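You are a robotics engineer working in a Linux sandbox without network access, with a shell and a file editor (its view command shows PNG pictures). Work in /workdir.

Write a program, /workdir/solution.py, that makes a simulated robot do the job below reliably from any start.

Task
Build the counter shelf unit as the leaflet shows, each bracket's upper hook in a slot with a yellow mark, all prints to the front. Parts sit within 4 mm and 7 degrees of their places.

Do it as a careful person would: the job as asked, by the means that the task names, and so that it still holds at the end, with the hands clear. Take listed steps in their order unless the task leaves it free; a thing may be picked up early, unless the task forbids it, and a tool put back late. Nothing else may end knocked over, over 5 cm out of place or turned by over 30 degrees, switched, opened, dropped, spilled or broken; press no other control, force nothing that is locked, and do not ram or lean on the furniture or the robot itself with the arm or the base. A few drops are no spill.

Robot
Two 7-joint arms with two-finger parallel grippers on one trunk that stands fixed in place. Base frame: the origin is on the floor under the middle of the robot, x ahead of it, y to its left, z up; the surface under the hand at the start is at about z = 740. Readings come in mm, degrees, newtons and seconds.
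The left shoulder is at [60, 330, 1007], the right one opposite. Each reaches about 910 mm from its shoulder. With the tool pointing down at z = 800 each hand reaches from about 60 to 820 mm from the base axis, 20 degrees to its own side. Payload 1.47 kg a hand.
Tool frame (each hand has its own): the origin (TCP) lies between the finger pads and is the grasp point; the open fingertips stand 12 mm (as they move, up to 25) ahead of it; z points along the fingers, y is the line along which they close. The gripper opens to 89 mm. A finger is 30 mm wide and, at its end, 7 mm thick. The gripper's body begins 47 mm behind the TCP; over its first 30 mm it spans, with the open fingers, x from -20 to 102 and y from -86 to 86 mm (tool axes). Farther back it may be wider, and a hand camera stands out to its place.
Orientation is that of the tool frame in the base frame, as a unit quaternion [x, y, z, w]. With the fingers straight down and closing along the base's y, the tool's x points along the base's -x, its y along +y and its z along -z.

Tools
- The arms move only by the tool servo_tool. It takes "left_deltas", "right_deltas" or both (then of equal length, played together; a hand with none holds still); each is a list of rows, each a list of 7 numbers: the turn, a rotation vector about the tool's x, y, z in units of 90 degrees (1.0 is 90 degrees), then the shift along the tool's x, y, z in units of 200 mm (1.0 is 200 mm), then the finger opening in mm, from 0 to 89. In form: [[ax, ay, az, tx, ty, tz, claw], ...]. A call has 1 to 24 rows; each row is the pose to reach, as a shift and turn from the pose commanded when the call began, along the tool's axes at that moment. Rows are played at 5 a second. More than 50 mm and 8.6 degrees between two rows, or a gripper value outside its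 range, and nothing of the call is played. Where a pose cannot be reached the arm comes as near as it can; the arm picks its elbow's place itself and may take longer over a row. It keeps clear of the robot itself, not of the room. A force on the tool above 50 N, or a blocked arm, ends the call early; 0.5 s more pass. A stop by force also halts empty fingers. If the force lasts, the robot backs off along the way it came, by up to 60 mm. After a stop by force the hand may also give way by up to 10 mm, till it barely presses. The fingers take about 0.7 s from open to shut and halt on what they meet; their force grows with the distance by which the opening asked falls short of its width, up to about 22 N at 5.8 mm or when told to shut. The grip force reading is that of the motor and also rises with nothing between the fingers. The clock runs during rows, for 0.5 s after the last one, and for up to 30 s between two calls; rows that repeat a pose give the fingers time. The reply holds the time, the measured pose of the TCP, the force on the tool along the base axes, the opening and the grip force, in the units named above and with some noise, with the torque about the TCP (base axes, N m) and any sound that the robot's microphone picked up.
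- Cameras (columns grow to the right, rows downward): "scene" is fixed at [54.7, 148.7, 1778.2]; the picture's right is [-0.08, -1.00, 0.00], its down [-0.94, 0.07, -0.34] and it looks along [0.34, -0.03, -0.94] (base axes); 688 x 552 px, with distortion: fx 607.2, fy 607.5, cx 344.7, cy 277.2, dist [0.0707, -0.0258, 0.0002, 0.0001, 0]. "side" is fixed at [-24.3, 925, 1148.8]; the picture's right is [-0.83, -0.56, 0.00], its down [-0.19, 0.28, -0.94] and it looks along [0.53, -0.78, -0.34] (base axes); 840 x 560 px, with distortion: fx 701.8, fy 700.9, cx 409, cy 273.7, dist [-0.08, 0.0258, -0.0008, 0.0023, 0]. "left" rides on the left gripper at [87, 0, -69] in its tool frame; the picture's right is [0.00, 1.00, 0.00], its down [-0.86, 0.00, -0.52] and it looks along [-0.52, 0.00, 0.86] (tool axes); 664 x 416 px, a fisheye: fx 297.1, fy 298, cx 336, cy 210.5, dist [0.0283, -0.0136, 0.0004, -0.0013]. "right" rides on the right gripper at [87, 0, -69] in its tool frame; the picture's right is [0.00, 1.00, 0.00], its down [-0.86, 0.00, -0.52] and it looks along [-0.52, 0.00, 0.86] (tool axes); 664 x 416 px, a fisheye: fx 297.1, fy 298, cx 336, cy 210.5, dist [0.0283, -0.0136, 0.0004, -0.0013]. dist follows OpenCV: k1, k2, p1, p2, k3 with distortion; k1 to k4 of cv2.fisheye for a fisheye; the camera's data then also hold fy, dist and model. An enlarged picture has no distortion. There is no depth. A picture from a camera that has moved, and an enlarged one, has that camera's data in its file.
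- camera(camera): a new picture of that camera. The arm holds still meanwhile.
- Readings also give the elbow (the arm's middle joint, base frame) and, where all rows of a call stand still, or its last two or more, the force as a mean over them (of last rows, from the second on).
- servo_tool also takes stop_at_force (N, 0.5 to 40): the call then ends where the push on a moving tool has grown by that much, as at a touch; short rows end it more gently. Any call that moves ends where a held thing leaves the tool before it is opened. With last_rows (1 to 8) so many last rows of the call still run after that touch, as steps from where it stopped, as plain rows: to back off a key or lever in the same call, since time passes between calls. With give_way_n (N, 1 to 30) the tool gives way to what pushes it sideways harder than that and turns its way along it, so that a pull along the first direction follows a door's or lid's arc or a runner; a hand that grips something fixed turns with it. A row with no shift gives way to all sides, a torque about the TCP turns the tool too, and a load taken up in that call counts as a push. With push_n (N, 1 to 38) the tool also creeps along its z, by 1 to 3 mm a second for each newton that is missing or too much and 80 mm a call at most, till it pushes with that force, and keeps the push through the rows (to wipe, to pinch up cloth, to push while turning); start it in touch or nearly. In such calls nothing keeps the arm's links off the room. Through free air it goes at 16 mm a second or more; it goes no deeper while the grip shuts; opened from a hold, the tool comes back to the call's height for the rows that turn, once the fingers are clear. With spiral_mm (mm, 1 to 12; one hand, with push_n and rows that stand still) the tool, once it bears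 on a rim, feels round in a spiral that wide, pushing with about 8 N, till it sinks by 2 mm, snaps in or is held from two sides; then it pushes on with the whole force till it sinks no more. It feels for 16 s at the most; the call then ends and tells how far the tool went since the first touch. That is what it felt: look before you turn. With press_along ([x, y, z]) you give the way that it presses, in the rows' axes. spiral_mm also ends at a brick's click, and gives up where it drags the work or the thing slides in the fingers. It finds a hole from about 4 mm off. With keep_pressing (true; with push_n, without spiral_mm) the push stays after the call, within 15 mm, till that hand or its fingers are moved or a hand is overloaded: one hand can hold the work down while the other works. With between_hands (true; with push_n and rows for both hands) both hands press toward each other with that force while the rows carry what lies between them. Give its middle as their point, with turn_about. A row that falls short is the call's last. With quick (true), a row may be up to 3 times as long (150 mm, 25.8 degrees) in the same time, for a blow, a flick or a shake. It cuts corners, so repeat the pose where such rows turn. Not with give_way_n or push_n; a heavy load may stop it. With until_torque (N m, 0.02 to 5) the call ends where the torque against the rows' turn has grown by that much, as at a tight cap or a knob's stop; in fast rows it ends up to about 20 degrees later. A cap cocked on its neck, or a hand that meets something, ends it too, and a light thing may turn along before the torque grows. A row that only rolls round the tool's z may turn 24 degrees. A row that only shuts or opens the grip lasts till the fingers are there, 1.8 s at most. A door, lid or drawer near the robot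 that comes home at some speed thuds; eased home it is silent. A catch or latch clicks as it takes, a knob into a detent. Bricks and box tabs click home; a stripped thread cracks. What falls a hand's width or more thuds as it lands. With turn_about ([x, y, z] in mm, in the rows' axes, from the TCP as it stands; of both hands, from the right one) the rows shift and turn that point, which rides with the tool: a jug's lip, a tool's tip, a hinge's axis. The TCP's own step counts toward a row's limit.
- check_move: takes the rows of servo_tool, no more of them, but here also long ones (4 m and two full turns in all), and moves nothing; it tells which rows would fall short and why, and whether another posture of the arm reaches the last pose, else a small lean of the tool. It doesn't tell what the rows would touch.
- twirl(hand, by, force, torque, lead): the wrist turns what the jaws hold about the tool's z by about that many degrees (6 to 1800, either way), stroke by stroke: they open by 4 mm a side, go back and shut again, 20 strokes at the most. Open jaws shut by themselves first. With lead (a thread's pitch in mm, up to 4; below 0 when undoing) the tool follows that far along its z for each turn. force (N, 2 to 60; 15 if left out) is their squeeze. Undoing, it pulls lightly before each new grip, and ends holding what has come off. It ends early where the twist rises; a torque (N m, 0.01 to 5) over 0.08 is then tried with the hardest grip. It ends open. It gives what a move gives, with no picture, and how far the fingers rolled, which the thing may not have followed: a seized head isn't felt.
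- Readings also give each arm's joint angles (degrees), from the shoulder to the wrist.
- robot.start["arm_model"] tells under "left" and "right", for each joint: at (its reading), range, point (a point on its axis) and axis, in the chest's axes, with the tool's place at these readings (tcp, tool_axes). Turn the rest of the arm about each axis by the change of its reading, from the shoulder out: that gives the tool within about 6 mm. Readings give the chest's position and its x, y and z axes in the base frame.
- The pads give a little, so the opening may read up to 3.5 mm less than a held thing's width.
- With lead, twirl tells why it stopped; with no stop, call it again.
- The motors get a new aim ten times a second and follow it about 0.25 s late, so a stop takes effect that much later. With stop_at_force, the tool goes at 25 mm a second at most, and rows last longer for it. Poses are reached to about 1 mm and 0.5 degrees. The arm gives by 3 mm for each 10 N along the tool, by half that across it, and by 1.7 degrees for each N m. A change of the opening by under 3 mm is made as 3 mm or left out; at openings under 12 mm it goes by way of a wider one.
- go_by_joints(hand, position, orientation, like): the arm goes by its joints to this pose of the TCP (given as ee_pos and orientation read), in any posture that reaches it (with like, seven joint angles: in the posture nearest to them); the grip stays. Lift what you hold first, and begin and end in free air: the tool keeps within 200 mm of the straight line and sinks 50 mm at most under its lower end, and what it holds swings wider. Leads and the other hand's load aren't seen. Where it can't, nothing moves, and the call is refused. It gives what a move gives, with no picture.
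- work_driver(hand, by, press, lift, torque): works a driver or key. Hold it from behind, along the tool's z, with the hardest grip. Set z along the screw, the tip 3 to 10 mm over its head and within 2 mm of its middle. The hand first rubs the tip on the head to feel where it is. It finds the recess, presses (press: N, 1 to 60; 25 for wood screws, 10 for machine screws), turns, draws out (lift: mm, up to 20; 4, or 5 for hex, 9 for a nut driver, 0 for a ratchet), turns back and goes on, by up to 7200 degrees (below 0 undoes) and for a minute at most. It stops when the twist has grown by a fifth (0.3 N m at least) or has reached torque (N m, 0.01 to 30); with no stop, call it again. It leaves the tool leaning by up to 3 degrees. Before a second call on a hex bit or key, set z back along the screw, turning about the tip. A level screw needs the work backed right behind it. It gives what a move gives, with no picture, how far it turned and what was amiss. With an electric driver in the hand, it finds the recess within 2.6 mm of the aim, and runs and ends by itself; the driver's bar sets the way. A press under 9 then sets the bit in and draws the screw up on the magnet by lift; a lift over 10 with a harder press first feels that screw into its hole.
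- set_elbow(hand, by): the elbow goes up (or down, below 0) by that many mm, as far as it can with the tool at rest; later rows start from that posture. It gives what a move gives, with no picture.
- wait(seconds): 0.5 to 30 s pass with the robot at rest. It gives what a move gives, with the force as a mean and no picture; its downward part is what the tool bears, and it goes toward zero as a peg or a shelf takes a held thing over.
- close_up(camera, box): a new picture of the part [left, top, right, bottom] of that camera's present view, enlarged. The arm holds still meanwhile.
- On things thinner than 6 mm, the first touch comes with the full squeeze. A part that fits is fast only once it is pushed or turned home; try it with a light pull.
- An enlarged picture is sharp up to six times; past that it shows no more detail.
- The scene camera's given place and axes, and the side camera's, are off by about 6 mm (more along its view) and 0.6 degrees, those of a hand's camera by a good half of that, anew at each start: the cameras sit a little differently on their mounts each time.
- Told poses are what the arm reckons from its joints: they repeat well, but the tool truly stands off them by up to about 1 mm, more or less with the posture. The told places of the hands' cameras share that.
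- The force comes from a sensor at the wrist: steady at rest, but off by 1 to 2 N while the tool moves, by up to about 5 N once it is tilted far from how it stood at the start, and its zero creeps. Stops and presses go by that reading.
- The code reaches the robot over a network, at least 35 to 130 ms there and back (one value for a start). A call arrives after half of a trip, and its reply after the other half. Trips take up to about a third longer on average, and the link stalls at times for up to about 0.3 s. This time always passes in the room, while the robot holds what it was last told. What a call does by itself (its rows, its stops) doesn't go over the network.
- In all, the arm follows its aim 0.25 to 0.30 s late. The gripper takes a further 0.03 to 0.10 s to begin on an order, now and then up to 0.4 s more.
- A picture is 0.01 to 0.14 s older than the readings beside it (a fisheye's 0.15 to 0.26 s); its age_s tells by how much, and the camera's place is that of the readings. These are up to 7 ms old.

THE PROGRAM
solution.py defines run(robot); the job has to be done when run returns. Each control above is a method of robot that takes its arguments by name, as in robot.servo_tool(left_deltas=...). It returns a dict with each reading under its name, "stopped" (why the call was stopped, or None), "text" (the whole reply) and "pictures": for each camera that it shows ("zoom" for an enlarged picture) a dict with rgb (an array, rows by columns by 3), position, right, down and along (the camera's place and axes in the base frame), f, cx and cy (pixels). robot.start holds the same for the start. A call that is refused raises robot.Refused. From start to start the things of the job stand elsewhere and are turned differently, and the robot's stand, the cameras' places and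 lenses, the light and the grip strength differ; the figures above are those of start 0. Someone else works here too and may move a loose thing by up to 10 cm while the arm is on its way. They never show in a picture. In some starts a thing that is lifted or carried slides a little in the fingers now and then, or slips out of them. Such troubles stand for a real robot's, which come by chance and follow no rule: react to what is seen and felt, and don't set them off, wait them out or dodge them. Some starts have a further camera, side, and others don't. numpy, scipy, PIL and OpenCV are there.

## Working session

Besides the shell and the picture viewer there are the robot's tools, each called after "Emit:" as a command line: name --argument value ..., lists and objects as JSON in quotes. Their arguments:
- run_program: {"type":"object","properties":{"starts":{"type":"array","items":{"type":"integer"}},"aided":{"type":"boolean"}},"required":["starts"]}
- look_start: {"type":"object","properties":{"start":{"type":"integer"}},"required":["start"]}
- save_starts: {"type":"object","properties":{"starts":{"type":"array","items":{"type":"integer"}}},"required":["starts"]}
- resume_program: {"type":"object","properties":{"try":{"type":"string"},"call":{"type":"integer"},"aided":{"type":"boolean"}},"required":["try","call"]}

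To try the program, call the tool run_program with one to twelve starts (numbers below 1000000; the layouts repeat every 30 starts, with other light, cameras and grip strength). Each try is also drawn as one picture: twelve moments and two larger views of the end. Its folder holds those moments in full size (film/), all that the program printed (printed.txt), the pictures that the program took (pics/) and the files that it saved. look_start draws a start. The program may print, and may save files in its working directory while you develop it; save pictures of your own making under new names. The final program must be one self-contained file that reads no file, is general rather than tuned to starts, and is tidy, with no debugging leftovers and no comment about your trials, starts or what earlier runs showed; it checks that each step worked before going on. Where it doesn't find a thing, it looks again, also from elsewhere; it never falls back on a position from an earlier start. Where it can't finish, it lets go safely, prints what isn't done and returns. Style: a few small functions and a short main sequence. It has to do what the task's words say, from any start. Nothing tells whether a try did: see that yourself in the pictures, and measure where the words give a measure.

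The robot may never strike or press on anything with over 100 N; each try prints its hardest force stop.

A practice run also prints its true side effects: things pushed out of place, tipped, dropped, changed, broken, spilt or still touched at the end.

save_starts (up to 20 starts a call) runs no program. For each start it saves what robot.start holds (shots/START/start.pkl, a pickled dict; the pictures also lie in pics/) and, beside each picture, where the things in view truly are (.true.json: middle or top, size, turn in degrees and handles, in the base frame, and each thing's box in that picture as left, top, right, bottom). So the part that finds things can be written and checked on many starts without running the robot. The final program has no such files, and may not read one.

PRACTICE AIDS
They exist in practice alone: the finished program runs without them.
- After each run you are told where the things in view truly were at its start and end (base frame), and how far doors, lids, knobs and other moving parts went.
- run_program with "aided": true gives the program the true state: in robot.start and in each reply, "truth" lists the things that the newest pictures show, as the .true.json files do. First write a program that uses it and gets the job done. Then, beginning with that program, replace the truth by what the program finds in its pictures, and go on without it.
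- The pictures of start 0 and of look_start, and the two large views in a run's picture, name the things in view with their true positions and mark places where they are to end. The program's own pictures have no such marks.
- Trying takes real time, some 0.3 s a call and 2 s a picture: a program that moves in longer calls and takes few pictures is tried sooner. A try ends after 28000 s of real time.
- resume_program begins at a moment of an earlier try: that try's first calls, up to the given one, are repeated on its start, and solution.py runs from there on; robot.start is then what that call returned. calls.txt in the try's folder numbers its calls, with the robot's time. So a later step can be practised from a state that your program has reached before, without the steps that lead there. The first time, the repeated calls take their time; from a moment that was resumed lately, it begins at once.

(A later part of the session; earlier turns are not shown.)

```bash
cd /workdir; cat src/a_head.py src/b_shapes.py src/c_fit.py
```

```text
"""Build the counter shelf unit of the leaflet.

Every part is found with the hand cameras by fitting its edges, taken, carried along a
checked path, felt into its place and looked at again.  Lengths are in mm, angles in degrees.
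Poses are 4 x 4 matrices; a part's own x runs along it, y to its back and z up.
"""
import collections
import contextlib
import functools
import itertools

import cv2
import numpy as np
from numpy.linalg import inv, norm
from scipy.optimize import least_squares
from scipy.spatial import KDTree
from scipy.spatial.transform import Rotation

TABLE = 740.0
UP = np.array([0.0, 0.0, 1.0])
FOUND = 0.42            # the share of its edges that a thing must show
RANDOM = np.random.default_rng(0)


class Trouble(Exception):
    """A step did not work."""


class Lost(Trouble):
    """A thing is not where it was thought to be."""


class Refusal(Trouble):
    """The robot would not make a move."""


# ---------------------------------------------------------------- poses

def pose(x=0.0, y=0.0, z=0.0, rx=0.0, ry=0.0, rz=0.0):
    """A shift and a rotation vector as a matrix."""
    matrix = np.eye(4)
    matrix[:3, :3] = cv2.Rodrigues(np.radians([rx, ry, rz]))[0]
    matrix[:3, 3] = x, y, z
    return matrix


def vector(matrix):
    """The six numbers that pose() takes."""
    return np.r_[matrix[:3, 3], Rotation.from_matrix(matrix[:3, :3]).as_rotvec(degrees=True)]


def frame(origin, axes):
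    matrix = np.eye(4)
    matrix[:3, :3] = np.transpose(axes)
    matrix[:3, 3] = origin
    return matrix


def apply(matrix, points):
    return np.asarray(points, float) @ matrix[:3, :3].T + matrix[:3, 3]


def unit(v):
    return v / (norm(v, axis=-1, keepdims=True) + 1e-9)


def heading(v):
    return np.degrees(np.arctan2(v[1], v[0]))


def wrapped(angle):
    return (angle + 180) % 360 - 180


# ---------------------------------------------------------------- shapes

def box(x, y, z):
    """A box from its three ranges; a single number is a range about zero."""
    return np.transpose([(-r, r) if np.isscalar(r) else sorted(r) for r in (x, y, z)]).astype(float)


def gaps(points, boxes):
    """About how far each point lies outside the nearest of the boxes; below zero inside one."""
    return np.maximum(boxes[:, 0] - points[:, None], points[:, None] - boxes[:, 1]).max(-1).min(-1)


def loop(*corners):
    return [(a, b) for a, b in zip(corners, corners[1:] + corners[:1])]


def rim(x, y, z):
    """The edges of a level rectangle."""
    (x0, y0, _), (x1, y1, _) = box(x, y, 0)
    return loop((x0, y0, z), (x1, y0, z), (x1, y1, z), (x0, y1, z))


def wires(x, y, z):
    """The twelve edges of a box."""
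    low, high = rim(x, y, z[0]), rim(x, y, z[1])
    return low + high + [(a[0], b[0]) for a, b in zip(low, high)]


def about(middle, half):
    return middle - half, middle + half


def plate(outline, half):
    """The edges of an upright plate with an outline in x and z."""
    faces = [loop(*[(x, y, z) for x, z in outline]) for y in (-half, half)]
    return faces[0] + faces[1] + [(a[0], b[0]) for a, b in zip(*faces)]


class Shape:
    """Boxes that hide and obstruct, and edges, cut into short pieces, that show in pictures."""

    def __init__(self, blocks=(), boxes=(), edges=(), piece=3.0):
        self.boxes = np.array([box(*b) for b in (*blocks, *boxes)])
        pieces = []
        for a, b in [*edges, *(e for block in blocks for e in wires(*block))]:
            stops = np.linspace(a, b, max(1, round(norm(np.subtract(b, a)) / piece)) + 1)
            pieces += zip(stops[:-1], stops[1:])
        self.edges = np.array(pieces)
        self.bounds = np.array([self.boxes[:, 0].min(0), self.boxes[:, 1].max(0)])


class Thing:
    """A part of some kind at some pose; match tells how well the pictures bore that out."""

    def __init__(self, kind, place):
        self.kind, self.shape, self.pose = kind, SHAPES[kind], place
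        self.match, self.inspected, self.marks = 0.0, False, np.zeros(len(SLOTS))

    def middle(self):
        return apply(self.pose, self.shape.bounds.mean(0))

    def corners(self, margin=0.0):
        return apply(self.pose, list(itertools.product(*(self.shape.bounds + [[-margin], [margin]]).T)))


def fingertip(opening):
    return 25.5 - 13 * (opening / 89) ** 2


def finger_boxes(opening):
    """The fingers and the palm in the tool's frame."""
    tip, gap = fingertip(opening), opening / 2
    links = [(15.5, gap, 7.5, (tip - 40, tip)), (8, gap, 14, (tip - 40, tip - 9)), (15, gap, 19, (tip - 50, tip - 39)),
             (13, 0.6 * gap, 0.4 * gap + 32, (-47, tip - 48)), (7, gap, 59 - 0.38 * gap, (-75, tip - 57))]
    return np.array([box(27, 51, (-77, -46))]
                    + [box(x, (s * y, s * (y + thick)), z) for x, y, thick, z in links for s in SIDES])


BODY = np.array([box(34, 51, (-150, -77)), box((-59, -34), 18, (-119, -79)), box(42, 42, (-290, -150)),
                 box((73, 103), 22, (-80, -65)), box((73, 110), 22, (-99, -77)), box((34, 85), 12, (-125, -90))])
CAMERA = frame((87, 0, -69), [(0, 1, 0), (-0.8555, 0, -0.5178), (-0.5178, 0, 0.8555)])
POST, POST_TOP, FLOOR = 105.0, 232.0, 8.0       # sockets from the middle, an upright's length, a socket's floor
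SLOTS = 60.0 + 22.0 * np.arange(8)              # the slots' middles over an upright's foot
SIDES = (-1, 1)
BRACKET = [(-87.5, 0), (-7.5, 0), (-5.3, -2.2), (-5.3, -6), (0, -6), (0, -7), (7, -7), (9, -9), (9, -19.3),
           (3.5, -19.3), (3.5, -13.8), (0, -13.8), (0, -29), (7, -29), (9, -31), (9, -41.3), (3.5, -41.3),
           (3.5, -35.8), (0, -35.8), (0, -41.8), (-12, -41.8), (-87.5, -12)]


def channel(x, y, floor):
    """Boxes and edges of a funnel-mouthed channel with the given outer ranges."""
    (x0, y0, _), (x1, y1, _) = box(x, y, 0)
    mouth = floor + 15.6
    slot = rim((x0 + 3.4, x1 - 3.4), (y0 + 3.4, y1 - 3.4), mouth - 3)
    walls = [(x, (y0, y0 + 1)), (x, (y1 - 1, y1)), ((x0, x0 + 1), y), ((x1 - 1, x1), y)]
    return [(x, y, (floor, mouth - 3))] + [(*wall, (floor, mouth)) for wall in walls], rim(x, y, mouth) + slot


def base_shape():
    boxes, edges = channel(99.8, about(-104.9, 5.15), 19.2)
    blocks = [(90, 7.7, (3, 43))] + [(about(s * POST, 14.85), 14.85, (3, 43)) for s in SIDES]
    edges += rim(124.6, (-112.5, -17.4), 19) + [e for s in SIDES for e in rim(about(s * POST, 10.2), 10.2, 43)]
    return Shape(blocks, boxes + [(124.6, (-112.5, -17.4), (0, 19)), (125, (-114, 16), (0, 3))], edges)


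def upright_shape():
    lips = [((s * 10, s * 17), (t * 2.4, t * 5), (40, POST_TOP)) for s in SIDES for t in SIDES]
    slots = [e for z in SLOTS for e in loop(*[(x, -10, z + h) for x, h in ((-2.5, -8), (2.5, -8), (2.5, 8), (-2.5, 8))])]
    return Shape([(10, 10, (0, POST_TOP)), *lips], edges=rim(7.35, 7.35, POST_TOP) + slots, piece=4.0)


def shelf_shape():
    boxes, edges = [(111.4, 45.8, (0, 14.6))], []
    for x, y in [(99.8, (-45.8, -36))] + [(about(s * 35, 5.05), (-36, 41)) for s in SIDES]:
        boxes, edges = (a + b for a, b in zip((boxes, edges), channel(x, y, 14.5)))
    edges += [((s * 111.4, -45.8, 0), (s * 111.4, 45.8, 0)) for s in SIDES] + rim(111.4, 45.8, 14.6)
    return Shape([(99.9, (42.9, 45.9), (14.6, 33.8))], boxes, edges)


def header_shape():
    feet = [(about(s * POST, r), r, z) for s in SIDES for r, z in ((10, (12, 17)), (6.5, (0, 12)))]
    return Shape([(120, 2, (17, 72)), *feet])


def leaflet_shape():
    """An A3 sheet that leans back by 30 degrees, with the lines between its pictures."""
    def spot(x, up):
        return x, up * 0.5, up * 0.866

    edges = [(spot(x, 17), spot(x, 273)) for x in (-200, -100, 0, 100, 200)]
    edges += [(spot(-200, up), spot(200, up)) for up in (17, 102, 188, 273)]
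    edges += loop(spot(-210, 8), spot(210, 8), spot(210, 305), spot(-210, 305))
    return Shape((), [(210, (up * 0.5 + 1, 155), (0, up * 0.866)) for up in range(20, 310, 15)], edges, 12.0)


SHAPES = {
    "leaflet": leaflet_shape(), "plate rack": Shape([(150.3, 105, (0, 17.5))], piece=6.0),
    "small rack": Shape([(126, 57.7, (0, 22))], piece=6.0), "holder": Shape([(122.2, 25, (0, 18.3))], piece=6.0),
    "base": base_shape(), "upright": upright_shape(), "shelf": shelf_shape(), "header": header_shape(),
    "fence": Shape([(94.5, 1.5, (0, 30))]), "panel": Shape([(93.5, 1.5, (0, 97))]), "divider": Shape([(33, 1.5, (0, 40))], piece=2.0),
    "bracket": Shape(edges=plate(BRACKET, 1.5), piece=2.0, boxes=[
        ((x, -5.3), 1.5, (z, 0)) for x, z in ((-87.5, -12), (-68, -19.5), (-49, -27), (-30, -34.5))]
        + [((-12, 0), 1.5, (-41.8, -6)), ((0, 9), 1.5, (-19.3, -7)), ((0, 9), 1.5, (-41.3, -29))]),
}

# ---------------------------------------------------------------- pictures and edge fitting

class View:
    """A picture of a hand camera.  Blocks are the poses and boxes of whatever the hands put in its way."""

    def __init__(self, picture, hand, tool, blocks):
        self.picture, self.hand, self.tool, self.blocks = picture, hand, tool, blocks

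    def rgb(self):
        return cv2.GaussianBlur(self.picture["rgb"].astype(np.float32), (0, 0), 0.7)

    def camera(self, mount=None):
        """The camera's pose, corrected for how it really sits on the hand."""
        return self.tool @ CAMERA @ pose(*(self.hand.mount if mount is None else mount))

    def project(self, points, mount=None):
        return pixels(self.picture, apply(inv(self.camera(mount)), points))

    def sees(self, points, things):
        """Which points lie in the picture, hidden neither by the things nor by the hand."""
        camera = self.camera()
        local = apply(inv(camera), points)
        size = np.array(self.picture["rgb"].shape[1::-1])
        spots = pixels(self.picture, local)
        seen = (unit(local)[:, 2] > 0.48) & ((spots > 4) & (spots < size - 5)).all(1)
        for place, boxes in [(t.pose, t.shape.boxes) for t in things] + self.blocks:
            back = inv(place)
            seen[seen] = ~crosses(apply(back, camera[:3, 3]), apply(back, points[seen]), boxes)
        return seen

    def sample(self, image, spots):
        spots = spots.astype(np.float32)
        return cv2.remap(image, spots[..., 0], spots[..., 1], cv2.INTER_LINEAR, None, cv2.BORDER_REPLICATE)


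def pixels(lens, local):
    """Where points in the camera's own axes lie in its picture."""
    flat = local[..., :2] / np.maximum(local[..., 2:], 1e-3)
    if lens.get("model") == "fisheye":
        radius = norm(flat, axis=-1, keepdims=True) + 1e-9
        angle = np.arctan(radius)
        flat = flat / radius * angle * np.polyval([*lens["dist"][::-1], 1], angle ** 2)
    return flat * [lens["f"], lens.get("fy", lens["f"])] + [lens["cx"], lens["cy"]]


def crosses(eye, points, boxes):
    """Whether the line from the eye to each point passes through one of the boxes."""
    enter, leave = 0, 1
    for rays, low, high in zip((points - eye + 1e-9).T, (boxes[:, 0] + 0.15 - eye).T, (boxes[:, 1] - 0.15 - eye).T):
        low, high = low[:, None] / rays, high[:, None] / rays
        enter, leave = np.maximum(enter, np.minimum(low, high)), np.minimum(leave, np.maximum(low, high))
    return (enter < leave).any(0)


class Probe:
    """The edges that a picture shows across the visible edges of a thing's model."""

    def __init__(self, view, thing, others, spread):
        ends = apply(thing.pose, thing.shape.edges)
        seen = view.sees(ends.mean(1), [thing, *others])
        span = np.diff(view.project(ends), axis=1)[:, 0]
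        keep = np.flatnonzero(seen & (norm(span, axis=1) > 0.8))
        keep = keep[np.linspace(0, len(keep) - 1, min(len(keep), 500)).astype(int)]
        self.view, self.count, self.points = view, len(keep), thing.shape.edges[keep].mean(1)
        self.normals = unit(span[keep]) @ [[0, 1], [-1, 0]]
        self.spots = view.project(apply(thing.pose, self.points))
        self.slopes = np.stack([self.moved(thing.pose @ pose(*step)) for step in np.eye(6) * 0.1], 1) * 10
        if self.count:
            self.scale = np.median(norm(self.slopes[:, :3], axis=1))
            self.reach = int(np.clip(2.8 * norm(self.slopes * spread, axis=1).max(), 8, 150))
            self.find_edges(span[keep])

    def moved(self, place):
        """How far each model point moves across its edge, in pixels."""
        return ((self.view.project(apply(place, self.points)) - self.spots) * self.normals).sum(1)

    def find_edges(self, span):
        steps = np.arange(-self.reach - 2, self.reach + 3)[:, None]
        lines = self.spots[:, None] + steps * self.normals[:, None]
        along = unit(span) * np.clip(norm(span, axis=1), 6, 16)[:, None]
        rgb = np.stack([self.view.sample(self.view.rgb, lines + k * along[:, None]) for k in np.linspace(-0.5, 0.5, 5)])
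        change = rgb[:, :, 2:] - rgb[:, :, :-2]
        change = (norm(change.mean(0), axis=-1) - 0.5 * norm(change.std(0), axis=-1)).clip(0)
        before, here, after = change[:, :-2], change[:, 1:-1], change[:, 2:]
        contrast = here / (rgb.mean((0, 3))[:, 2:-2] + 30)
        peak = (here > before) & (here >= after) & (contrast > 0.012)
        self.strength = np.where(peak, contrast / (contrast + 0.08), 0).astype(np.float32)
        self.offset = steps[2:-2, 0] + np.where(peak, (after - before) / (2 * (2 * here - before - after) + 1e-9), 0)

    def score(self, steps, slack):
        """For each of many small steps of the thing, how well its edges then lie on the picture's."""
        width = max(0.8, slack * self.scale)
        near = self.strength.copy()
        for k in range(1, min(int(2.5 * width) + 1, self.reach)):
            faded = self.strength * np.exp(-0.5 * (k / width) ** 2)
            near[:, k:] = np.maximum(near[:, k:], faded[:, :-k])
            near[:, :-k] = np.maximum(near[:, :-k], faded[:, k:])
        near -= 0.7 * cv2.blur(near, (int(10 * width) | 1, 1))
        columns = np.float32(self.slopes) @ np.float32(steps.T) + np.float32(self.reach)
        rows = np.repeat(np.arange(self.count, dtype=np.float32)[:, None], len(steps), 1)
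        return np.float32(self.share) @ cv2.remap(near, columns, rows, cv2.INTER_NEAREST, None, cv2.BORDER_REPLICATE)

    def nearest(self, expected, slack):
        """The offset of the edge that best answers each model point, and its weight."""
        width = max(0.9, slack * self.scale)
        merit = self.strength * np.exp(-0.5 * ((self.offset - expected[:, None]) / width) ** 2)
        best = np.arange(self.count), merit.argmax(1)
        return self.offset[best], merit[best]


def weigh(probes, spread):
    """Share out the say among the model points: more to those that few others can stand in for."""
    slopes = np.vstack([p.slopes / p.scale for p in probes]) * spread
    leverage = (slopes @ inv(slopes.T @ slopes + 2 * np.eye(6)) * slopes).sum(1)
    shares = np.minimum(leverage, 0.2) + 2 / len(leverage)
    for p, share in zip(probes, np.split(shares / shares.sum(), np.cumsum([p.count for p in probes]))):
        p.share = share


def search(probes, prior, spread):
    """The step of the thing, within about the spread of the prior step, that suits the pictures best."""
    slopes = np.vstack([p.slopes * spread / p.scale * np.sqrt(p.share)[:, None] for p in probes])
    _, sway, axes = np.linalg.svd(slopes, full_matrices=False)
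    expected = axes @ (prior / spread)
    steps, slack = RANDOM.normal(size=(2000, 6)) + expected, max(0.25 * sway[0], 0.8)
    steps[:100] = 0
    while True:
        merit = sum(p.score(steps @ axes * spread, slack) for p in probes) - 0.004 * ((steps - expected) ** 2).sum(1)
        best = steps[np.argsort(-merit)[:50]]
        if slack < 0.2:
            return best[0] @ axes * spread
        dice = RANDOM.random((1000, 6))
        noise = np.where(dice < 0.08, 1.3, (dice < 0.4) * np.minimum(slack / (sway + 1e-6), 0.5))
        steps = np.vstack([best, np.repeat(best, 20, 0) + RANDOM.normal(size=(1000, 6)) * noise])
        slack *= 0.75


def settle(probes, prior, spread):
    """Least squares on the nearest edges; prior is the step that leads back to the expected state."""
    step = np.zeros(len(spread))
    for slack in (0.6, 0.5, 0.4, 0.3, 0.3, 0.3):
        matrix, right = np.diag(spread ** -2.0), prior / spread ** 2
        for p in probes:
            offset, weight = p.nearest(p.slopes @ step, slack)
            weight = 0.15 * weight / (0.5 + 0.4 * p.scale) ** 2
            matrix, right = matrix + (p.slopes.T * weight) @ p.slopes, right + p.slopes.T @ (weight * offset)
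        step = np.linalg.solve(matrix, right)
    return step


def fit(thing, views, others, spread):
    """A copy of the thing, moved onto its edges in the views, with the share of them that were found."""
    spread = np.maximum(np.array(spread, float), 1e-3)
    found = Thing(thing.kind, thing.pose)
    for method, reach in ((search, spread), (search, spread), (settle, spread.clip(0, 0.5)), (settle, spread.clip(0, 0.5))):
        probes = [p for p in (Probe(view, found, others, reach) for view in views) if p.count >= 6]
        if not probes:
            return found
        weigh(probes, spread)
        step = method(probes, vector(inv(found.pose) @ thing.pose), spread)
        found.pose = found.pose @ pose(*step)
    found.match = float(sum(p.nearest(p.slopes @ step, 0.4)[1] @ p.share for p in probes))
    return found


def calibrate(hand, base, views, others):
    """Fit the seat of a hand's camera together with the pose of the base, which lies level on the table."""
    level = pose(*base.pose[:2, 3], TABLE, rz=heading(base.pose[:2, 0]))
    points, state = apply(inv(base.pose), base.corners()), np.zeros(12)
    spread = np.array([10, 10, 1, 0.1, 0.1, 3, 3.5, 3.5, 4, 0.35, 0.35, 0.35])

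    def misfit(state):
        corners = apply(level @ pose(*state[:6]), points)
        errors = [(view.project(corners, state[6:]) - spot) / view.picture["f"] / 0.004 for view, spot in zip(views, spots)]
        return np.r_[np.ravel([e / np.sqrt(1 + norm(e) / 2) for e in errors]), state / spread]

    base.pose = level
    for shift, turn, tries in ((12, 1.0, 3), (5, 0.7, 2), (2, 0.4, 1)):
        fits = [[fit(base, [view], others, (shift, shift, 0.4 * shift, 0.4, 0.4, turn)) for _ in range(tries)] for view in views]
        spots = [view.project(max(found, key=lambda t: t.match).corners()) for view, found in zip(views, fits)]
        state = least_squares(misfit, state).x
        base.pose, hand.mount = level @ pose(*state[:6]), state[6:]
```

```bash
cd /workdir; cat src/d_hand.py src/e_plan.py
```

```text
# ---------------------------------------------------------------- the hands

def tool_pose(position, camera_side, lean=0.0):
    """Fingers down, the camera toward a compass angle; lean swings the fingers toward the camera's side."""
    return pose(*position, rz=camera_side) @ pose(ry=-lean) @ pose(rx=180)


class Turn:
    """The way from one orientation to another: the fingers swing the short way as the tool spins, by whole turns more if asked."""

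    def __init__(self, start, goal, turns=0):
        *_, z, w = Rotation.from_matrix(start[:3, :3].T @ goal[:3, :3]).as_quat()
        self.start, self.twist = start, wrapped(2 * np.degrees(np.arctan2(z, w))) + 360 * turns
        self.swing = vector(inv(start) @ goal @ pose(rz=-self.twist))[3:]
        self.angle = np.hypot(self.twist, norm(self.swing))

    def path(self, stops, step):
        """Poses along straight lines between stops, each a position and a share of the turn."""
        rows = []
        for a, b in zip(stops, stops[1:]):
            count = int(max(norm(b[:3] - a[:3]) / step, abs(b[3] - a[3]) * self.angle / 7.5)) + 1
            rows += list(np.linspace(a, b, count + 1)[1:])
        rows = np.array(rows)
        turned = (Rotation.from_rotvec(rows[:, 3:] * self.swing, degrees=True)
                  * Rotation.from_rotvec(rows[:, 3:] * [0, 0, self.twist], degrees=True))
        path = np.tile(np.eye(4), (len(rows), 1, 1))
        path[:, :3, :3], path[:, :3, 3] = self.start[:3, :3] @ turned.as_matrix(), rows[:, :3]
        return path


def glide(start, goal, step=45.0, turns=0):
    return Turn(start, goal, turns).path([np.r_[start[:3, 3], 0], np.r_[goal[:3, 3], 1]], step)


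class Hand:
    """One arm with its gripper and camera."""

    POSTURE = [15, -7, -52, 87, -6, 92, 2]      # the joints at home: out to the side and high up

    def __init__(self, robot, name):
        self.robot, self.name = robot, name
        self.side = 1 if name == "left" else -1
        self.chest, self.model = frame(robot.start["chest position"], robot.start["chest axes"]), robot.start["arm_model"][name]
        self.shoulder, self.lens = apply(self.chest, self.model["point"][0]), robot.start["pictures"][name]
        self.mount, self.claw, self.load, self.grasp = np.zeros(6), 89.0, None, None
        self.home = self.reckon(self.POSTURE)
        self.mate, self.shunned = None, []
        self.read(robot.start)

    def call(self, control, **arguments):
        try:
            reply = getattr(self.robot, control)(**arguments)
        except self.robot.Refused as refusal:
            raise Refusal(f"the robot refused: {refusal}") from None
        for hand in sorted((self, self.mate), key=lambda h: bool(h.load)):
            hand.read(reply)

    def read(self, reply):
        reading = {key[len(self.name) + 1:]: value for key, value in reply.items() if key.startswith(self.name)}
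        self.pose = frame(reading["ee_pos"], Rotation.from_quat(reading["orientation"]).as_matrix().T)
        self.force, self.opening = np.array(reading["force"]), reading["opening"]
        self.joints, self.elbow, self.stopped = reading["joint angles"], reading["elbow"], reply["stopped"]
        if self.load and (self.opening < self.grasp.width / 2 or "left the tool" in (self.stopped or "")):
            kind, self.load = self.load.kind, None
            raise Lost(f"the {kind} slipped from the fingers")

    def reckon(self, joints):
        """The tool's pose at the given joint angles."""
        place = self.chest
        for point, axis, angle in zip(self.model["point"], self.model["axis"], np.subtract(joints, self.model["at"])):
            place = place @ pose(*point, *np.multiply(axis, angle)) @ inv(pose(*point))
        return place @ frame(self.model["tcp"], self.model["tool_axes"])

    def posture(self, path):
        """For each pose, with the elbow up: wrist, elbow, stretch of the arm, and the wrist's bend, spin and roll."""
        path = np.reshape(path, (-1, 4, 4))
        along = path[:, :3, 2]
        heel = path[:, :3, 3] - 247 * along - self.shoulder
        forearm = unit(heel)
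        for _ in range(3):
            out = unit(forearm - (forearm * along).sum(1, keepdims=True) * along)
            wrist = heel - 76 * out
            stretch, ahead = norm(wrist, axis=1, keepdims=True), unit(wrist)
            above = unit(UP - ahead[:, 2:] * ahead)
            slope = np.arccos(np.clip((stretch ** 2 + 351 ** 2 - 298 ** 2) / (2 * 351 * stretch), -1, 1))
            forearm = np.cos(slope + 0.22) * ahead - np.sin(slope + 0.22) * above
        elbow = wrist - 351 * (np.cos(slope) * ahead - np.sin(slope) * above)
        bend = np.degrees(np.arccos((forearm * along).sum(1).clip(-1, 1)))
        spin = np.degrees(np.arctan2((out * path[:, :3, 1]).sum(1), (out * path[:, :3, 0]).sum(1)))
        roll = np.degrees(np.arccos((unit(np.cross(forearm, along)) * np.cross(above, ahead)).sum(1).clip(-1, 1)))
        return wrist + self.shoulder, elbow + self.shoulder, stretch[:, 0], bend, spin, roll

    def play(self, path, claw=None, **options):
        """Go through the poses; False if the robot stopped or fell short."""
        self.claw = self.claw if claw is None else claw
        for first in range(0, len(path), 24):
            steps = [vector(inv(self.pose) @ p) for p in path[first:first + 24]]
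            rows = [[*(s[3:] / 90), *(s[:3] / 200), self.claw] for s in steps]
            self.call("servo_tool", **{self.name + "_deltas": rows}, **options)
            short = vector(inv(self.pose) @ path[first:first + 24][-1])
            if self.stopped or norm(short[:3]) > 4 or norm(short[3:]) > 1:
                return False
        return True

    def move(self, goal, step=45.0, **options):
        return self.play(glide(self.pose, goal, step), **options)

    def shift(self, by, step=45.0, **options):
        return self.move(pose(*by) @ self.pose, step, **options)

    def close_in(self, goal, point=(0, 0, 0), tolerance=0.3):
        """Correct the pose until a point in the tool's frame is where the goal puts it."""
        for attempt in range(7):
            off = apply(goal, point) - apply(self.pose, point)
            if attempt < 2 and norm(vector(inv(goal) @ self.pose)[3:]) > 0.4:
                self.move(goal)
            elif norm(off) > tolerance:
                self.shift(off)
            else:
                break
        if norm(apply(goal, point) - apply(self.pose, point)) > 3:
            raise Trouble("the arm cannot get there")

    def held(self):
        """What the hand holds, in the base frame."""
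        return [Thing(self.load.kind, self.pose @ self.load.pose)] if self.load else []

    def points(self):
        """The skin of the hand and of what it holds, in the tool's frame."""
        if not self.load:
            return bare_hand(self.claw)
        return np.vstack([bare_hand(self.grasp.width), apply(self.load.pose, skin(self.load.shape.boxes))])

    def grip(self, claw):
        self.play([self.pose] * 2, claw)

    def raise_elbow(self):
        _, elbow, _, _, spin, _ = self.posture(self.pose)
        if elbow[0, 2] - self.elbow[2] > 35 and abs(spin[0]) < 155:
            self.call("set_elbow", hand=self.name, by=float(elbow[0, 2] - self.elbow[2]))

    def swing(self, joints):
        """Go to a posture by the joints, if the robot finds a way there."""
        goal = self.reckon(joints)
        with contextlib.suppress(Refusal):
            self.call("go_by_joints", hand=self.name, position=goal[:3, 3].tolist(),
                      orientation=Rotation.from_matrix(goal[:3, :3]).as_quat().tolist(), like=joints.tolist())

    def look(self, at=None):
        """A picture at rest: the whole view, or a close-up that takes in the given points."""
        self.call("wait", seconds=0.5)
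        if at is None:
            picture = self.robot.camera(camera=self.name)["pictures"][self.name]
        else:
            size = np.array(self.lens["rgb"].shape[1::-1])
            spots = pixels(self.lens, apply(inv(self.pose @ CAMERA @ pose(*self.mount)), at))
            low, high = np.clip(spots.min(0) - 6, 0, size), np.clip(spots.max(0) + 6, 0, size)
            half = np.minimum(max(50, (high - low).max() / 2), size / 2)
            middle = np.clip((low + high) / 2, half, size - half)
            frame_box = [int(v) for v in (*(middle - half), *(middle + half))]
            picture = self.robot.close_up(camera=self.name, box=frame_box)["pictures"]["zoom"]
        return self.view(self.pose, picture)

    def view(self, tool, picture=None):
        """The view from a pose, past the hand's own fingers and load and past the other hand."""
        blocks = [(tool, finger_boxes(self.opening))] + ([(tool @ self.load.pose, self.load.shape.boxes)] if self.load else [])
        blocks.append((self.mate.pose, np.vstack([BODY, finger_boxes(self.mate.opening)])))
        return View(picture or self.lens, self, tool, blocks)


# ---------------------------------------------------------------- keeping clear

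def skin(boxes, spacing=9.0):
    """Points all over the faces of the boxes."""
    points = []
    for low, high in boxes:
        axes = [np.linspace(a, b, int((b - a) / spacing) + 2) for a, b in zip(low, high)]
        grid = np.stack(np.meshgrid(*axes), -1).reshape(-1, 3)
        points.append(grid[((grid == low) | (grid == high)).any(1)])
    return np.vstack(points)


LIMB = skin([box(42, 42, 42)], 14)


class Relief:
    """How high the things stand over each spot of the table, widened by a few margins."""

    MARGINS, CELL, CORNER = (0, 3, 10, 24), 2.0, np.array([-100.0, -900.0])

    def __init__(self, things, area, floor, afloat):
        """Outside the area, where nothing is known, the margins stand tall.  Afloat are points in the air."""
        blocks = [apply(t.pose, list(itertools.product(*block.T))) for t in things for block in t.shape.boxes]
        heights, known = np.full((900, 650), TABLE, np.float32), np.zeros((900, 650), np.uint8)
        for corners in sorted(blocks, key=lambda c: c[:, 2].max()):
            cv2.fillConvexPoly(heights, self.outline(corners), float(corners[:, 2].max()))
        cv2.fillConvexPoly(known, self.outline(area), 1)
        feared = np.float32(np.maximum(heights, np.where(cv2.dilate(known, np.ones((61, 61))), floor, max(floor, TABLE + 170))))
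        self.layers = np.stack([heights] + [cv2.dilate(feared, cv2.getStructuringElement(cv2.MORPH_ELLIPSE, (m | 1, m | 1))) + m
                                            for m in self.MARGINS[1:]])
        self.afloat = None if afloat is None else KDTree(afloat)
        self.brink = min((corners[:, 0].min() for corners in blocks), default=0)

    def outline(self, points):
        return cv2.convexHull(np.rint((points[:, :2] - self.CORNER) / self.CELL).astype(np.int32))

    def headroom(self, points):
        """For each margin, how high the points are above it."""
        x, y = np.moveaxis(np.rint((points[..., :2] - self.CORNER) / self.CELL).astype(int), -1, 0)
        return points[..., 2] - self.layers[:, y.clip(0, 899), x.clip(0, 649)]

    def crowding(self, points):
        """For each row of points, how many of the margins it breaks."""
        broken = (self.headroom(points) < 0).any(-1)
        if self.afloat:
            broken |= self.afloat.query(points, distance_upper_bound=40)[0].min(-1) < np.c_[list(self.MARGINS)] + 10
        return broken.sum(0)


@functools.cache
def bare_hand(claw, spared=4):
    """The skin of a hand, without so much of the fingertips."""
    fingers = skin(finger_boxes(claw), 7)
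    return np.vstack([skin(BODY), fingers[fingers[:, 2] < fingertip(claw) - spared]])


def strain(hand, path):
    """How awkward the poses are for the arm: 0 easy, 1 just possible."""
    wrist, _, stretch, bend, _, roll = hand.posture(path)
    path = np.reshape(path, (-1, 4, 4))
    links = np.stack([wrist, *(path[:, :3, 3] - back * path[:, :3, 2] for back in (80, 247))])
    gap = norm(links[..., :2] - hand.shoulder[:2] * [1, -1], axis=-1).min(0)
    return np.max([(stretch - 560) / 78, (215 - stretch) / 50, (45 - bend) / 25, (bend - 130) / 25, (roll - 55) / 60,
                   (260 - gap) / 60, 0 * gap], 0)


def skeleton(hand, path):
    """For each pose, points along the arm from the shoulder to the fingers."""
    path = np.reshape(path, (-1, 4, 4))
    wrist, elbow = hand.posture(path)[:2]
    joints = np.stack([0 * wrist + hand.shoulder, elbow, wrist, path[:, :3, 3] - 247 * path[:, :3, 2], path[:, :3, 3]], 1)
    return np.concatenate([joints[:, 1:] + share * (joints[:, :-1] - joints[:, 1:]) for share in (0, 0.25, 0.5, 0.75)], 1)


def arm_gap(hand, path, mate_path):
    """For each pose, how near the arm comes to the other arm at any of that one's poses."""
    return norm(skeleton(hand, path)[:, :, None] - skeleton(hand.mate, mate_path).reshape(-1, 3), axis=-1).min((1, 2))


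def crowding(hand, path, points, relief):
    """How many margins the hand and the forearm break at each pose."""
    path = np.reshape(path, (-1, 4, 4))
    wrist, elbow = hand.posture(path)[:2]
    limb = np.concatenate([(wrist + k * (elbow - wrist))[:, None] + LIMB for k in (0, 0.2, 0.4)], 1)
    body = points @ path[:, :3, :3].transpose(0, 2, 1) + path[:, None, :3, 3]
    return relief.crowding(np.concatenate([body, limb], 1))


def winding(hand, path):
    """The wrist's spin along a path that starts where the hand is."""
    spin = np.unwrap(hand.posture([hand.pose, *path])[4], period=360)
    return spin + 360 * np.round((hand.side * hand.joints[6] - spin[0]) / 360)


def route(hand, goal, relief):
    """A short path to the goal that the arm can follow, clear of all things; a load is kept well over the table."""
    points, ends = hand.points(), (np.r_[hand.pose[:3, 3], 0], np.r_[goal[:3, 3], 1])
    turn = min((Turn(hand.pose, goal, k) for k in (0, -1, 1)),
               key=lambda t: max(abs(winding(hand, t.path(ends, 45))[-1]), 185))
    limit = max(1.0, *strain(hand, [hand.pose, goal])) + 0.03
    berth = min(220, *arm_gap(hand, [hand.pose, goal], hand.mate.pose)) - 5

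    def cost(stops):
        path = turn.path([ends[0], *stops, ends[1]], 22)
        spin = np.abs(winding(hand, path))
        awkward = (strain(hand, path) - limit).clip(0).sum() + (spin - max(185, spin[0], spin[-1])).clip(0).sum() / 20
        awkward += (berth - arm_gap(hand, path, hand.mate.pose)).clip(0).sum() / 50
        broken = crowding(hand, path, points, relief)
        broken[0] = min(broken[0], 2)
        risky = np.array([0, 40, 400, 2000 if broken[-1] == 3 else 1e4, 1e4])[broken] + 0.3 * bool(hand.load) * (relief.brink + 110 - path[:, 0, 3]).clip(0)
        return 22 * len(path) + risky.sum() + (1e4 + 1e3 * awkward) * (awkward > 0)

    top = max(ends[0][2], ends[1][2])
    tries = [np.array([[*ends[0][:2], top + up, 0], [*ends[1][:2], top + up, 1]]) for up in (0, 40, 90, 160, 240)]
    tries = [np.linspace(*ends, 4)[1:3]] + tries
    ranked = sorted(((cost(stops), k) for k, stops in enumerate(tries)))
    for attempt in range(400):
        best = tries[ranked[0][1]]
        if ranked[0][0] < 22 * len(turn.path([ends[0], *best, ends[1]], 22)) + 100 + 5 * attempt:
            break
        stops = tries[ranked[RANDOM.integers(min(4, len(ranked)))][1]]
        stops = stops + RANDOM.normal(size=(2, 4)) * [1, 1, 0.6, 0.004] * RANDOM.choice([15, 50, 120])
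        tries.append(stops.clip([180, -620, TABLE, 0], [900, 640, 1300, 1]))
        ranked = sorted(ranked + [(cost(tries[-1]), len(tries) - 1)])
    if ranked[0][0] >= 1e4:
        raise Trouble("no free path")
    return turn.path([ends[0], *tries[ranked[0][1]], ends[1]], 45)
```

```bash
cd /workdir; cat src/f_find.py
```

```text
# ---------------------------------------------------------------- finding parts on the table

PARTS = {"shelf": 2, "panel": 2, "fence": 3, "divider": 4, "bracket": 4, "header": 1, "upright": 2}
RACKS = {"plate rack": 1, "small rack": 1, "holder": 1}
TINTS = {"base": (-1.5, 0, 1), "upright": (-1.5, 0, 0.7), "shelf": (-6, 0, 6.3), "header": (-2, 3, -1), "fence": (-1, 3, -2),
         "panel": (-1, 0, 2), "divider": (-2, 0, 2), "bracket": (1.5, -2.5, 1), **dict.fromkeys(RACKS, (3, 0, -3))}

# How parts rest: length and width of a level section, its heights over the table, the part's pose under its middle
STANCES = {
    "base": [(240, 18, [41], pose())],
    "upright": [(21, 21, [70, 100, 150, 200, 225], pose())],
    "shelf": [(223, 92, [15], pose())],
    "fence": [(190, 3, [33], pose(z=6))],
    "panel": [(187, 3, [100], pose(z=6))],
    "divider": [(66, 3, [41], pose(z=4))],
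    "bracket": [(82, 3, [44], pose(46.4, 0, 46))],
    "header": [(240, 4, [70], pose(z=2)), (240, 55, [15], pose(0, 44, 12, rx=90)), (240, 55, [15], pose(0, -44, 12, rx=-90))],
    "plate rack": [(300, 210, [18], pose())], "small rack": [(252, 115, [22], pose())], "holder": [(244, 50, [18], pose())],
}


def likeness(view, kind):
    """For each pixel, how much more of a part's colour it has than the table, up to 1, and how well it is lit."""
    table = view.project(np.mgrid[230:850:15, -450:520:15, TABLE:TABLE + 1].reshape(3, -1).T).astype(int)
    shown = np.zeros(view.rgb.shape[:2], np.uint8)
    shown[tuple(table.clip(0, np.subtract(shown.shape[::-1], 1)).T[::-1])] = 1
    colours = np.log(view.rgb + 0.1 * np.median(view.rgb) + 2)
    colours -= np.median(colours[shown * uncovered(view, []) > 0], 0)
    light = (0.1 + cv2.blur(np.float32(colours[..., 0] > -0.5), (65, 65))) ** 3
    return np.tanh(colours @ np.float32(TINTS[kind])).clip(-0.1), light


def uncovered(view, things):
    """A mask of the picture without its rim, the fingers and the things."""
    mask, lens = np.zeros(view.rgb.shape[:2], np.uint8), view.picture
    cv2.circle(mask[4:-4, 4:-4], (int(lens["cx"]), int(lens["cy"])), int(1.07 * lens["f"]), 1, -1)
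    for place, boxes in [*view.blocks[:-1], *((t.pose, t.shape.boxes) for t in things)]:
        for low, high in boxes:
            spots = view.project(apply(place, skin([(low - 2, high + 2)], 30)))
            cv2.fillConvexPoly(mask, cv2.convexHull(np.int32(spots)), 0)
    return mask


class Atlas:
    """Survey pictures thrown onto level planes, where whatever has that height coincides in all of them."""

    CELL, HALF, MIDDLE = 3.0, 210, (530, 90)

    def __init__(self, views, kind, masked=()):
        self.layers = []
        for view in views:
            like, light = likeness(view, kind)
            weight = light * uncovered(view, masked)
            self.layers.append((view, np.dstack([like * weight, weight])))

    def plane(self, height):
        """How much each spot at a height over the table looks like the part.  Near views count most."""
        steps = np.arange(-self.HALF, self.HALF) * self.CELL
        x, y = np.meshgrid(steps + self.MIDDLE[0], steps + self.MIDDLE[1])
        points, total = np.dstack([x, y, np.full_like(x, TABLE + height)]), np.float32([0, 0.2])
        for view, layer in self.layers:
            far = np.float32(norm(points - view.camera()[:3, 3], axis=-1, keepdims=True))
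            total = total + view.sample(layer, view.project(points)) * (500 / far.clip(380)) ** 4
        return total[..., 0] / total[..., 1]

    def guesses(self, length, width, heights, count):
        """The frames on the table in which a rectangle of the part's colour stands out most, with scores."""
        tint = np.mean([self.plane(height) for height in heights], 0)
        found = []
        for yaw in np.arange(0, 180, max(2, 500 // length)):
            turn = cv2.getRotationMatrix2D((self.HALF, self.HALF), float(yaw), 1)
            score = standing_out(cv2.warpAffine(tint, turn, tint.shape), round(length / self.CELL), round(width / self.CELL))
            for row, column in np.argwhere((score == cv2.dilate(score, np.ones((7, 7)))) & (score > 0.06)):
                place = pose(*self.MIDDLE, TABLE, rz=yaw)
                place[:3, 3] = apply(place, [(column - self.HALF) * self.CELL, (row - self.HALF) * self.CELL, 0])
                if 205 < place[0, 3] < 900 and -420 < place[1, 3] < 620:
                    found.append((score[row, column], place))
        best = []
        for score, place in sorted(found, key=lambda f: -f[0]):
            if len(best) < count and all(np.any(np.abs(apply(inv(b), place[:3, 3])[:2]) > (length / 2 + 8, width / 2 + 12))
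                                         for _, b in best):
                best.append((score, place))
        return best


def standing_out(image, length, width):
    """By how much a rectangle about each pixel exceeds its four borders."""
    third = cv2.blur(image, (length // 3 | 1, width | 1))
    thirds = [np.roll(third, k * (length // 3), 1) for k in (-1, 0, 1)]
    side, end = cv2.blur(image, (length | 1, 3)), cv2.blur(image, (3, width | 1))
    borders = [np.roll(side, s * (width // 2 + 3), 0) for s in SIDES] + [np.roll(end, s * (length // 2 + 3), 1) for s in SIDES]
    worst = np.max([np.minimum(*pair) for pair in itertools.combinations(borders, 2)] if width > 6 else borders, 0)
    return (np.mean(thirds, 0) + np.min(thirds, 0) - np.mean(borders, 0) - worst) / 2


def hiders(thing, things):
    """What may hide a thing: all the others, but for another guess at the same thing."""
    return [t for t in things if t.kind != thing.kind or norm(t.middle() - thing.middle()) > 12]


def at_rest(thing):
    """Whether a thing stands or lies on the table in one of its usual ways."""
    return any(norm(thing.pose[2, :3] - stance[2, :3]) < 0.13 and abs(thing.pose[2, 3] - TABLE - stance[2, 3]) < 6
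               for *_, stance in STANCES.get(thing.kind, ()))


def leeway(thing, shift, turn):
    """How far off a loose thing may be, in its own axes."""
    if not at_rest(thing):
        size = np.diff(thing.shape.bounds, axis=0)[0]
        return np.r_[shift, shift, shift, np.minimum(np.degrees(2 * shift / np.sqrt(size @ size - size ** 2)), 3 * shift)]
    upward = np.abs(thing.pose[2, :3]) > 0.8
    rise, lean = {"header": (5, 3), "panel": (0.7, (2.5, 0.3, 1)), "fence": (0.7, (1.5, 0.3, 1)),
                  "divider": (0.7, (1.5, 0.4, 1)), "bracket": (0.7, (1.5, 0.7, 1))}.get(thing.kind, (0.7, 0.3))
    return np.r_[np.where(upward, rise, shift), np.where(upward, turn, lean)]


def nearest_views(views, thing, count):
    points = apply(thing.pose, skin([thing.shape.bounds], 40))
    return sorted(views, key=lambda v: -v.sees(points, []).mean() ** 2 / norm(v.camera()[:3, 3] - thing.middle()))[:count]


def overlap(a, b):
    """Whether the middle of either thing lies within the other."""
    return any(gaps(apply(inv(t.pose), [u.middle()]), t.shape.bounds[None])[0] < 8 for t, u in ((a, b), (b, a)))


def rivals(a, b):
    """Whether two things cannot both be there."""
    return overlap(a, b) and (a.kind == b.kind or at_rest(a) and at_rest(b) and (a.kind in RACKS) == (b.kind in RACKS))


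def best_apart(found, count, known):
    """Of things with their merits, the best few that are good enough and lie clear of each other and of those known."""
    chosen = []
    for merit, thing in sorted(found, key=lambda f: -f[0]):
        if merit > 0.5 and not any(rivals(thing, other) for other in known + chosen):
            chosen.append(thing)
            thing.merit = merit  #D
    return chosen[:count]


def find_resting(views, kind, count, known):
    """Things of a kind that rest in the usual way, with their merits; the search goes on until so many are sure."""
    atlas, found = Atlas(views, kind), []
    guesses = [(rank, score, place, stance) for *section, stance in STANCES[kind]
               for rank, (score, place) in enumerate(atlas.guesses(*section, count + 14))]
    for rank, score, place, stance in sorted(guesses, key=lambda g: g[0]):
        if rank > count + 1 and len(best_apart([f for f in found if f[0] > 0.6], count, known)) == count:
            break
        for turn in range(0, 360, {"upright": 45, "base": 180, "shelf": 180, "bracket": 180, "header": 180}.get(kind, 360)):
            guess = Thing(kind, place @ pose(rz=turn) @ stance)
            if not any(rivals(guess, other) for other in known):
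                spread = leeway(guess, 7, 12) if kind == "upright" else leeway(guess, 4, 2)
                thing = fit(guess, nearest_views(views, guess, 5), hiders(guess, known), spread)
                found.append((thing.match + 0.5 * score, thing))
    return found


@functools.cache
def stencil(kind):
    """Points on a part's middle plane, from its middle: the first half on the part, the second half just round it."""
    low, high = SHAPES[kind].bounds
    flat = np.arange(3) != (high - low).argmin()
    points = RANDOM.uniform(low - 10, high + 10, (4000, 3))
    gap = gaps(points[:, flat], SHAPES[kind].boxes[..., flat])
    return (np.vstack([points[(gap < -0.5) & (gap > -18)][:90], points[(gap > 3) & (gap < 10)][:90]]) - (low + high) / 2) * flat


def climb(score, middles, turns):
    """Improve many poses by small random steps, and drop the worst of them as it goes.  Gives them best first."""
    merit, count = score(middles, turns), len(middles)
    for stage in range(150):
        size = RANDOM.choice([0.15, 0.4, 1.0], (len(merit), 1)) * 0.99 ** stage
        moved = middles + RANDOM.normal(size=middles.shape) * 14 * size
        turned = Rotation.from_rotvec(RANDOM.normal(size=middles.shape) * 0.45 * size).as_matrix() @ turns
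        tried = score(moved, turned)
        better = tried > merit
        middles[better], turns[better], merit[better] = moved[better], turned[better], tried[better]
        keep = np.argsort(-merit)[:int(count * 0.985 ** stage)]
        middles, turns, merit = middles[keep], turns[keep], merit[keep]
    return zip(merit, middles, turns)


def stray_guesses(atlas, earlier, kind, relief, count):
    """Poses, resting anyhow on the known things, in which a part's colour is new since the earlier atlas; with scores."""
    step, points = np.array([atlas.CELL, atlas.CELL, 6.0]), stencil(kind)
    corner = np.r_[np.subtract(atlas.MIDDLE, atlas.HALF * atlas.CELL), TABLE]
    volume = np.dstack([np.float16(atlas.plane(h) - earlier.plane(h).clip(0)).T for h in np.arange(48) * step[2]])

    def score(middles, turns):
        spots = points @ turns.transpose(0, 2, 1) + middles[:, None]
        cells = np.int16((spots - corner) / step + 0.5).clip(0, np.subtract(volume.shape, 1))
        on, beside = np.split(np.float32(volume[cells[..., 0], cells[..., 1], cells[..., 2]]), 2, 1)
        body = spots[:, :len(points) // 2]
        hover = relief.headroom(body[:, ::2])[1].min(1) - np.ptp(SHAPES[kind].bounds, axis=0).min() / 2
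        unlikely = 0.006 * hover.clip(0) + 0.02 * (TABLE - body[..., 2].min(1)).clip(0) + (middles[:, 0] < 210)
        return on.mean(1) - 0.5 * on.std(1) - 0.6 * beside.mean(1) - unlikely

    spots = RANDOM.uniform((210, -420, TABLE), (900, 620, TABLE + 280), (400000, 3))
    odds = np.float64(volume[tuple(np.int16((spots - corner) / step).T)]).clip(0.02) ** 3
    odds *= np.exp(-np.abs(relief.headroom(spots)[1]) / 40)
    best = []
    for merit, middle, turn in climb(score, RANDOM.choice(spots, 3000, p=odds / odds.sum()), Rotation.random(3000, RANDOM).as_matrix()):
        guess = Thing(kind, frame(middle, turn.T) @ pose(*-SHAPES[kind].bounds.mean(0)))
        if len(best) < count and all(distance(guess, other) > 18 for _, other in best):
            best.append((merit, guess))
    return best


def distance(a, b):
    """How far apart the bounds of two things lie, whichever way round they are."""
    return norm(a.corners()[:, None] - b.corners(), axis=-1).min(1).max()


def flips(kind):
    """The turns that bring a part nearly onto itself; those of the first half keep its top up."""
    middle = pose(*SHAPES[kind].bounds.mean(0))
    axis = pose(-87.5, 0, -6, ry=10.8) if kind == "bracket" else middle
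    return [axis @ pose(rx=over) @ inv(axis) @ middle @ pose(rz=turn) @ inv(middle)
            for over in (0, 180) for turn in range(0, 360, 90 if kind == "upright" else 180)]


def sunk(thing):
    """A penalty for a pose that reaches into the table."""
    return 0.03 * max(0, TABLE - 2 - np.percentile(apply(thing.pose, thing.shape.edges[:, 0])[:, 2], 15))


def credit(thing, views, others):
    """How well the views bear out a fitted part, by its edges and by how much of it shows in its colour."""
    points = apply(thing.pose, np.split(stencil(thing.kind), 2)[0] + thing.shape.bounds.mean(0))
    seen = np.array([view.sees(points, others) for view in views])
    colours = np.log(np.vstack([view.sample(view.rgb, view.project(points[None])) for view in views]) + 6)
    tinted = np.where(seen, np.tanh(colours @ TINTS[thing.kind] - 0.5).clip(0), 0.2 * seen.any(0))
    return thing.match + 0.35 * tinted.mean() - sunk(thing)


def locate(thing, views, others, spread):
    """Fit a part where it is expected, or much farther off if the views clearly say so."""
    best = fit(thing, views, others, spread)
    for wider in (5, 10, 10):
        far = fit(thing, views, others, np.multiply(spread, wider))
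        best = far if credit(far, views, others) > credit(best, views, others) + 0.06 else best
        if best.match > FOUND + 0.05:
            break
    return best


def puzzle_out(part, views, others, rounds):
    """The pose of a part that lies anyhow, by fits from a guess that is lowered, turned over and jolted at random."""
    middle, places = pose(*part.shape.bounds.mean(0)), [pose(z=-drop) @ part.pose for drop in (0, 12, 24)]
    part = Thing(part.kind, part.pose)
    for jolt in np.minimum(range(rounds), 1):
        fits = [fit(guess, views, others, leeway(guess, 7, 3)) for guess in (Thing(part.kind, place) for place in places)]
        part = max([part, *fits], key=lambda t: credit(t, views, others))
        places = [part.pose @ flip @ middle @ pose(*jolt * RANDOM.normal(size=6) * leeway(part, 7, 3)) @ inv(middle)
                  for flip in flips(part.kind)]
    return part


def find_strays(views, kind, count, known, outset):
    """Things of a kind that lie anyhow, with their merits.  The outset is the views and things from before the work."""
    def atlas(views, things):
        tint = unit(np.array(TINTS[kind]))
        return Atlas(views, kind, [t for t in things if t.kind == "leaflet" or unit(np.array(TINTS[t.kind])) @ tint > 0.7])

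    relief, found = Relief(known, apply(pose(550, 100), rim(450, 800, 0))[:, 0], TABLE, None), []
    for score, guess in stray_guesses(atlas(views, known), atlas(*outset), kind, relief, count + 7):
        thing = puzzle_out(guess, nearest_views(views, guess, 5), known, 2)
        found.append((thing.match + 0.6 * score - 0.13 - sunk(thing), thing))
        print("   stray", kind, "%.2f %.2f" % (score, thing.match), guess.middle().round(), thing.middle().round())  #D
    return found


def find_leaflet(views, base, known):
    seeds = [pose(base.middle()[0] + x, base.middle()[1] + y, TABLE, rz=-90) for x in (130, 180, 230) for y in (-70, 0, 70)]
    views = sorted(views, key=lambda v: norm(v.camera()[:3, 3] - seeds[4][:3, 3]))[:3]
    return max((fit(Thing("leaflet", seed), views, known, (25, 20, 1, 0.3, 0.3, 3)) for seed in seeds), key=lambda t: t.match)


# The face that carries a print or marks: its points along the part, across it, and half the part's thickness
FACES = {"fence": (np.arange(-92, 92, 0.7), np.arange(18, 28.5, 0.7), 1.5),
         "header": (np.arange(-110, 110, 0.7), np.arange(25, 65, 0.7), 2.0),
         "upright": (np.arange(50, 225, 0.7), np.arange(-8, 8.1, 0.7), 10.0)}


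def face_colours(thing, view, others):
    """The log colours of a thing's front in a picture, and which of them show."""
    along, across, half = FACES[thing.kind]
    x, z = np.meshgrid(along, across)[::-1 if thing.kind == "upright" else 1]
    points = apply(thing.pose, np.dstack([x, np.full_like(x, -half), z]))
    seen = view.sees(points.reshape(-1, 3), [thing, *others]).reshape(x.shape)
    facing = unit(thing.middle() - view.camera()[:3, 3]) @ thing.pose[:3, 1]
    colours = cv2.GaussianBlur(view.sample(view.rgb, view.project(points)), (0, 0), 1.3)
    return np.log(colours + 0.05 * np.median(view.rgb) + 2), seen & (facing > 0.2)


def printed(thing, views, others):
    """Above zero if the pictures show a print or marks where the thing should have them, below if they show none."""
    strengths = []
    for view in views if thing.kind in FACES else ():
        colours, seen = face_colours(thing, view, others)
        if seen.mean() > 0.4:
            strengths.append(np.percentile(norm(colours - cv2.blur(colours, (35, 1)), axis=-1)[seen], 90))
    return 1.5 * np.clip(np.mean(strengths) - 0.26, -0.2, 0.2) if strengths else 0.0


def yellowness(post, views, others):
    """How yellow the front of an upright shows round each slot."""
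    marks = [post.marks]
    for colours, seen in (face_colours(post, view, others) for view in views):
        yellow = colours @ [0.5, 0.5, -1]
        yellow = (yellow - np.median(yellow)) * seen
        marks.append([np.percentile(yellow[:, np.abs(FACES["upright"][0] - z) < 9], 85) for z in SLOTS])
    return np.max(marks, 0)
```

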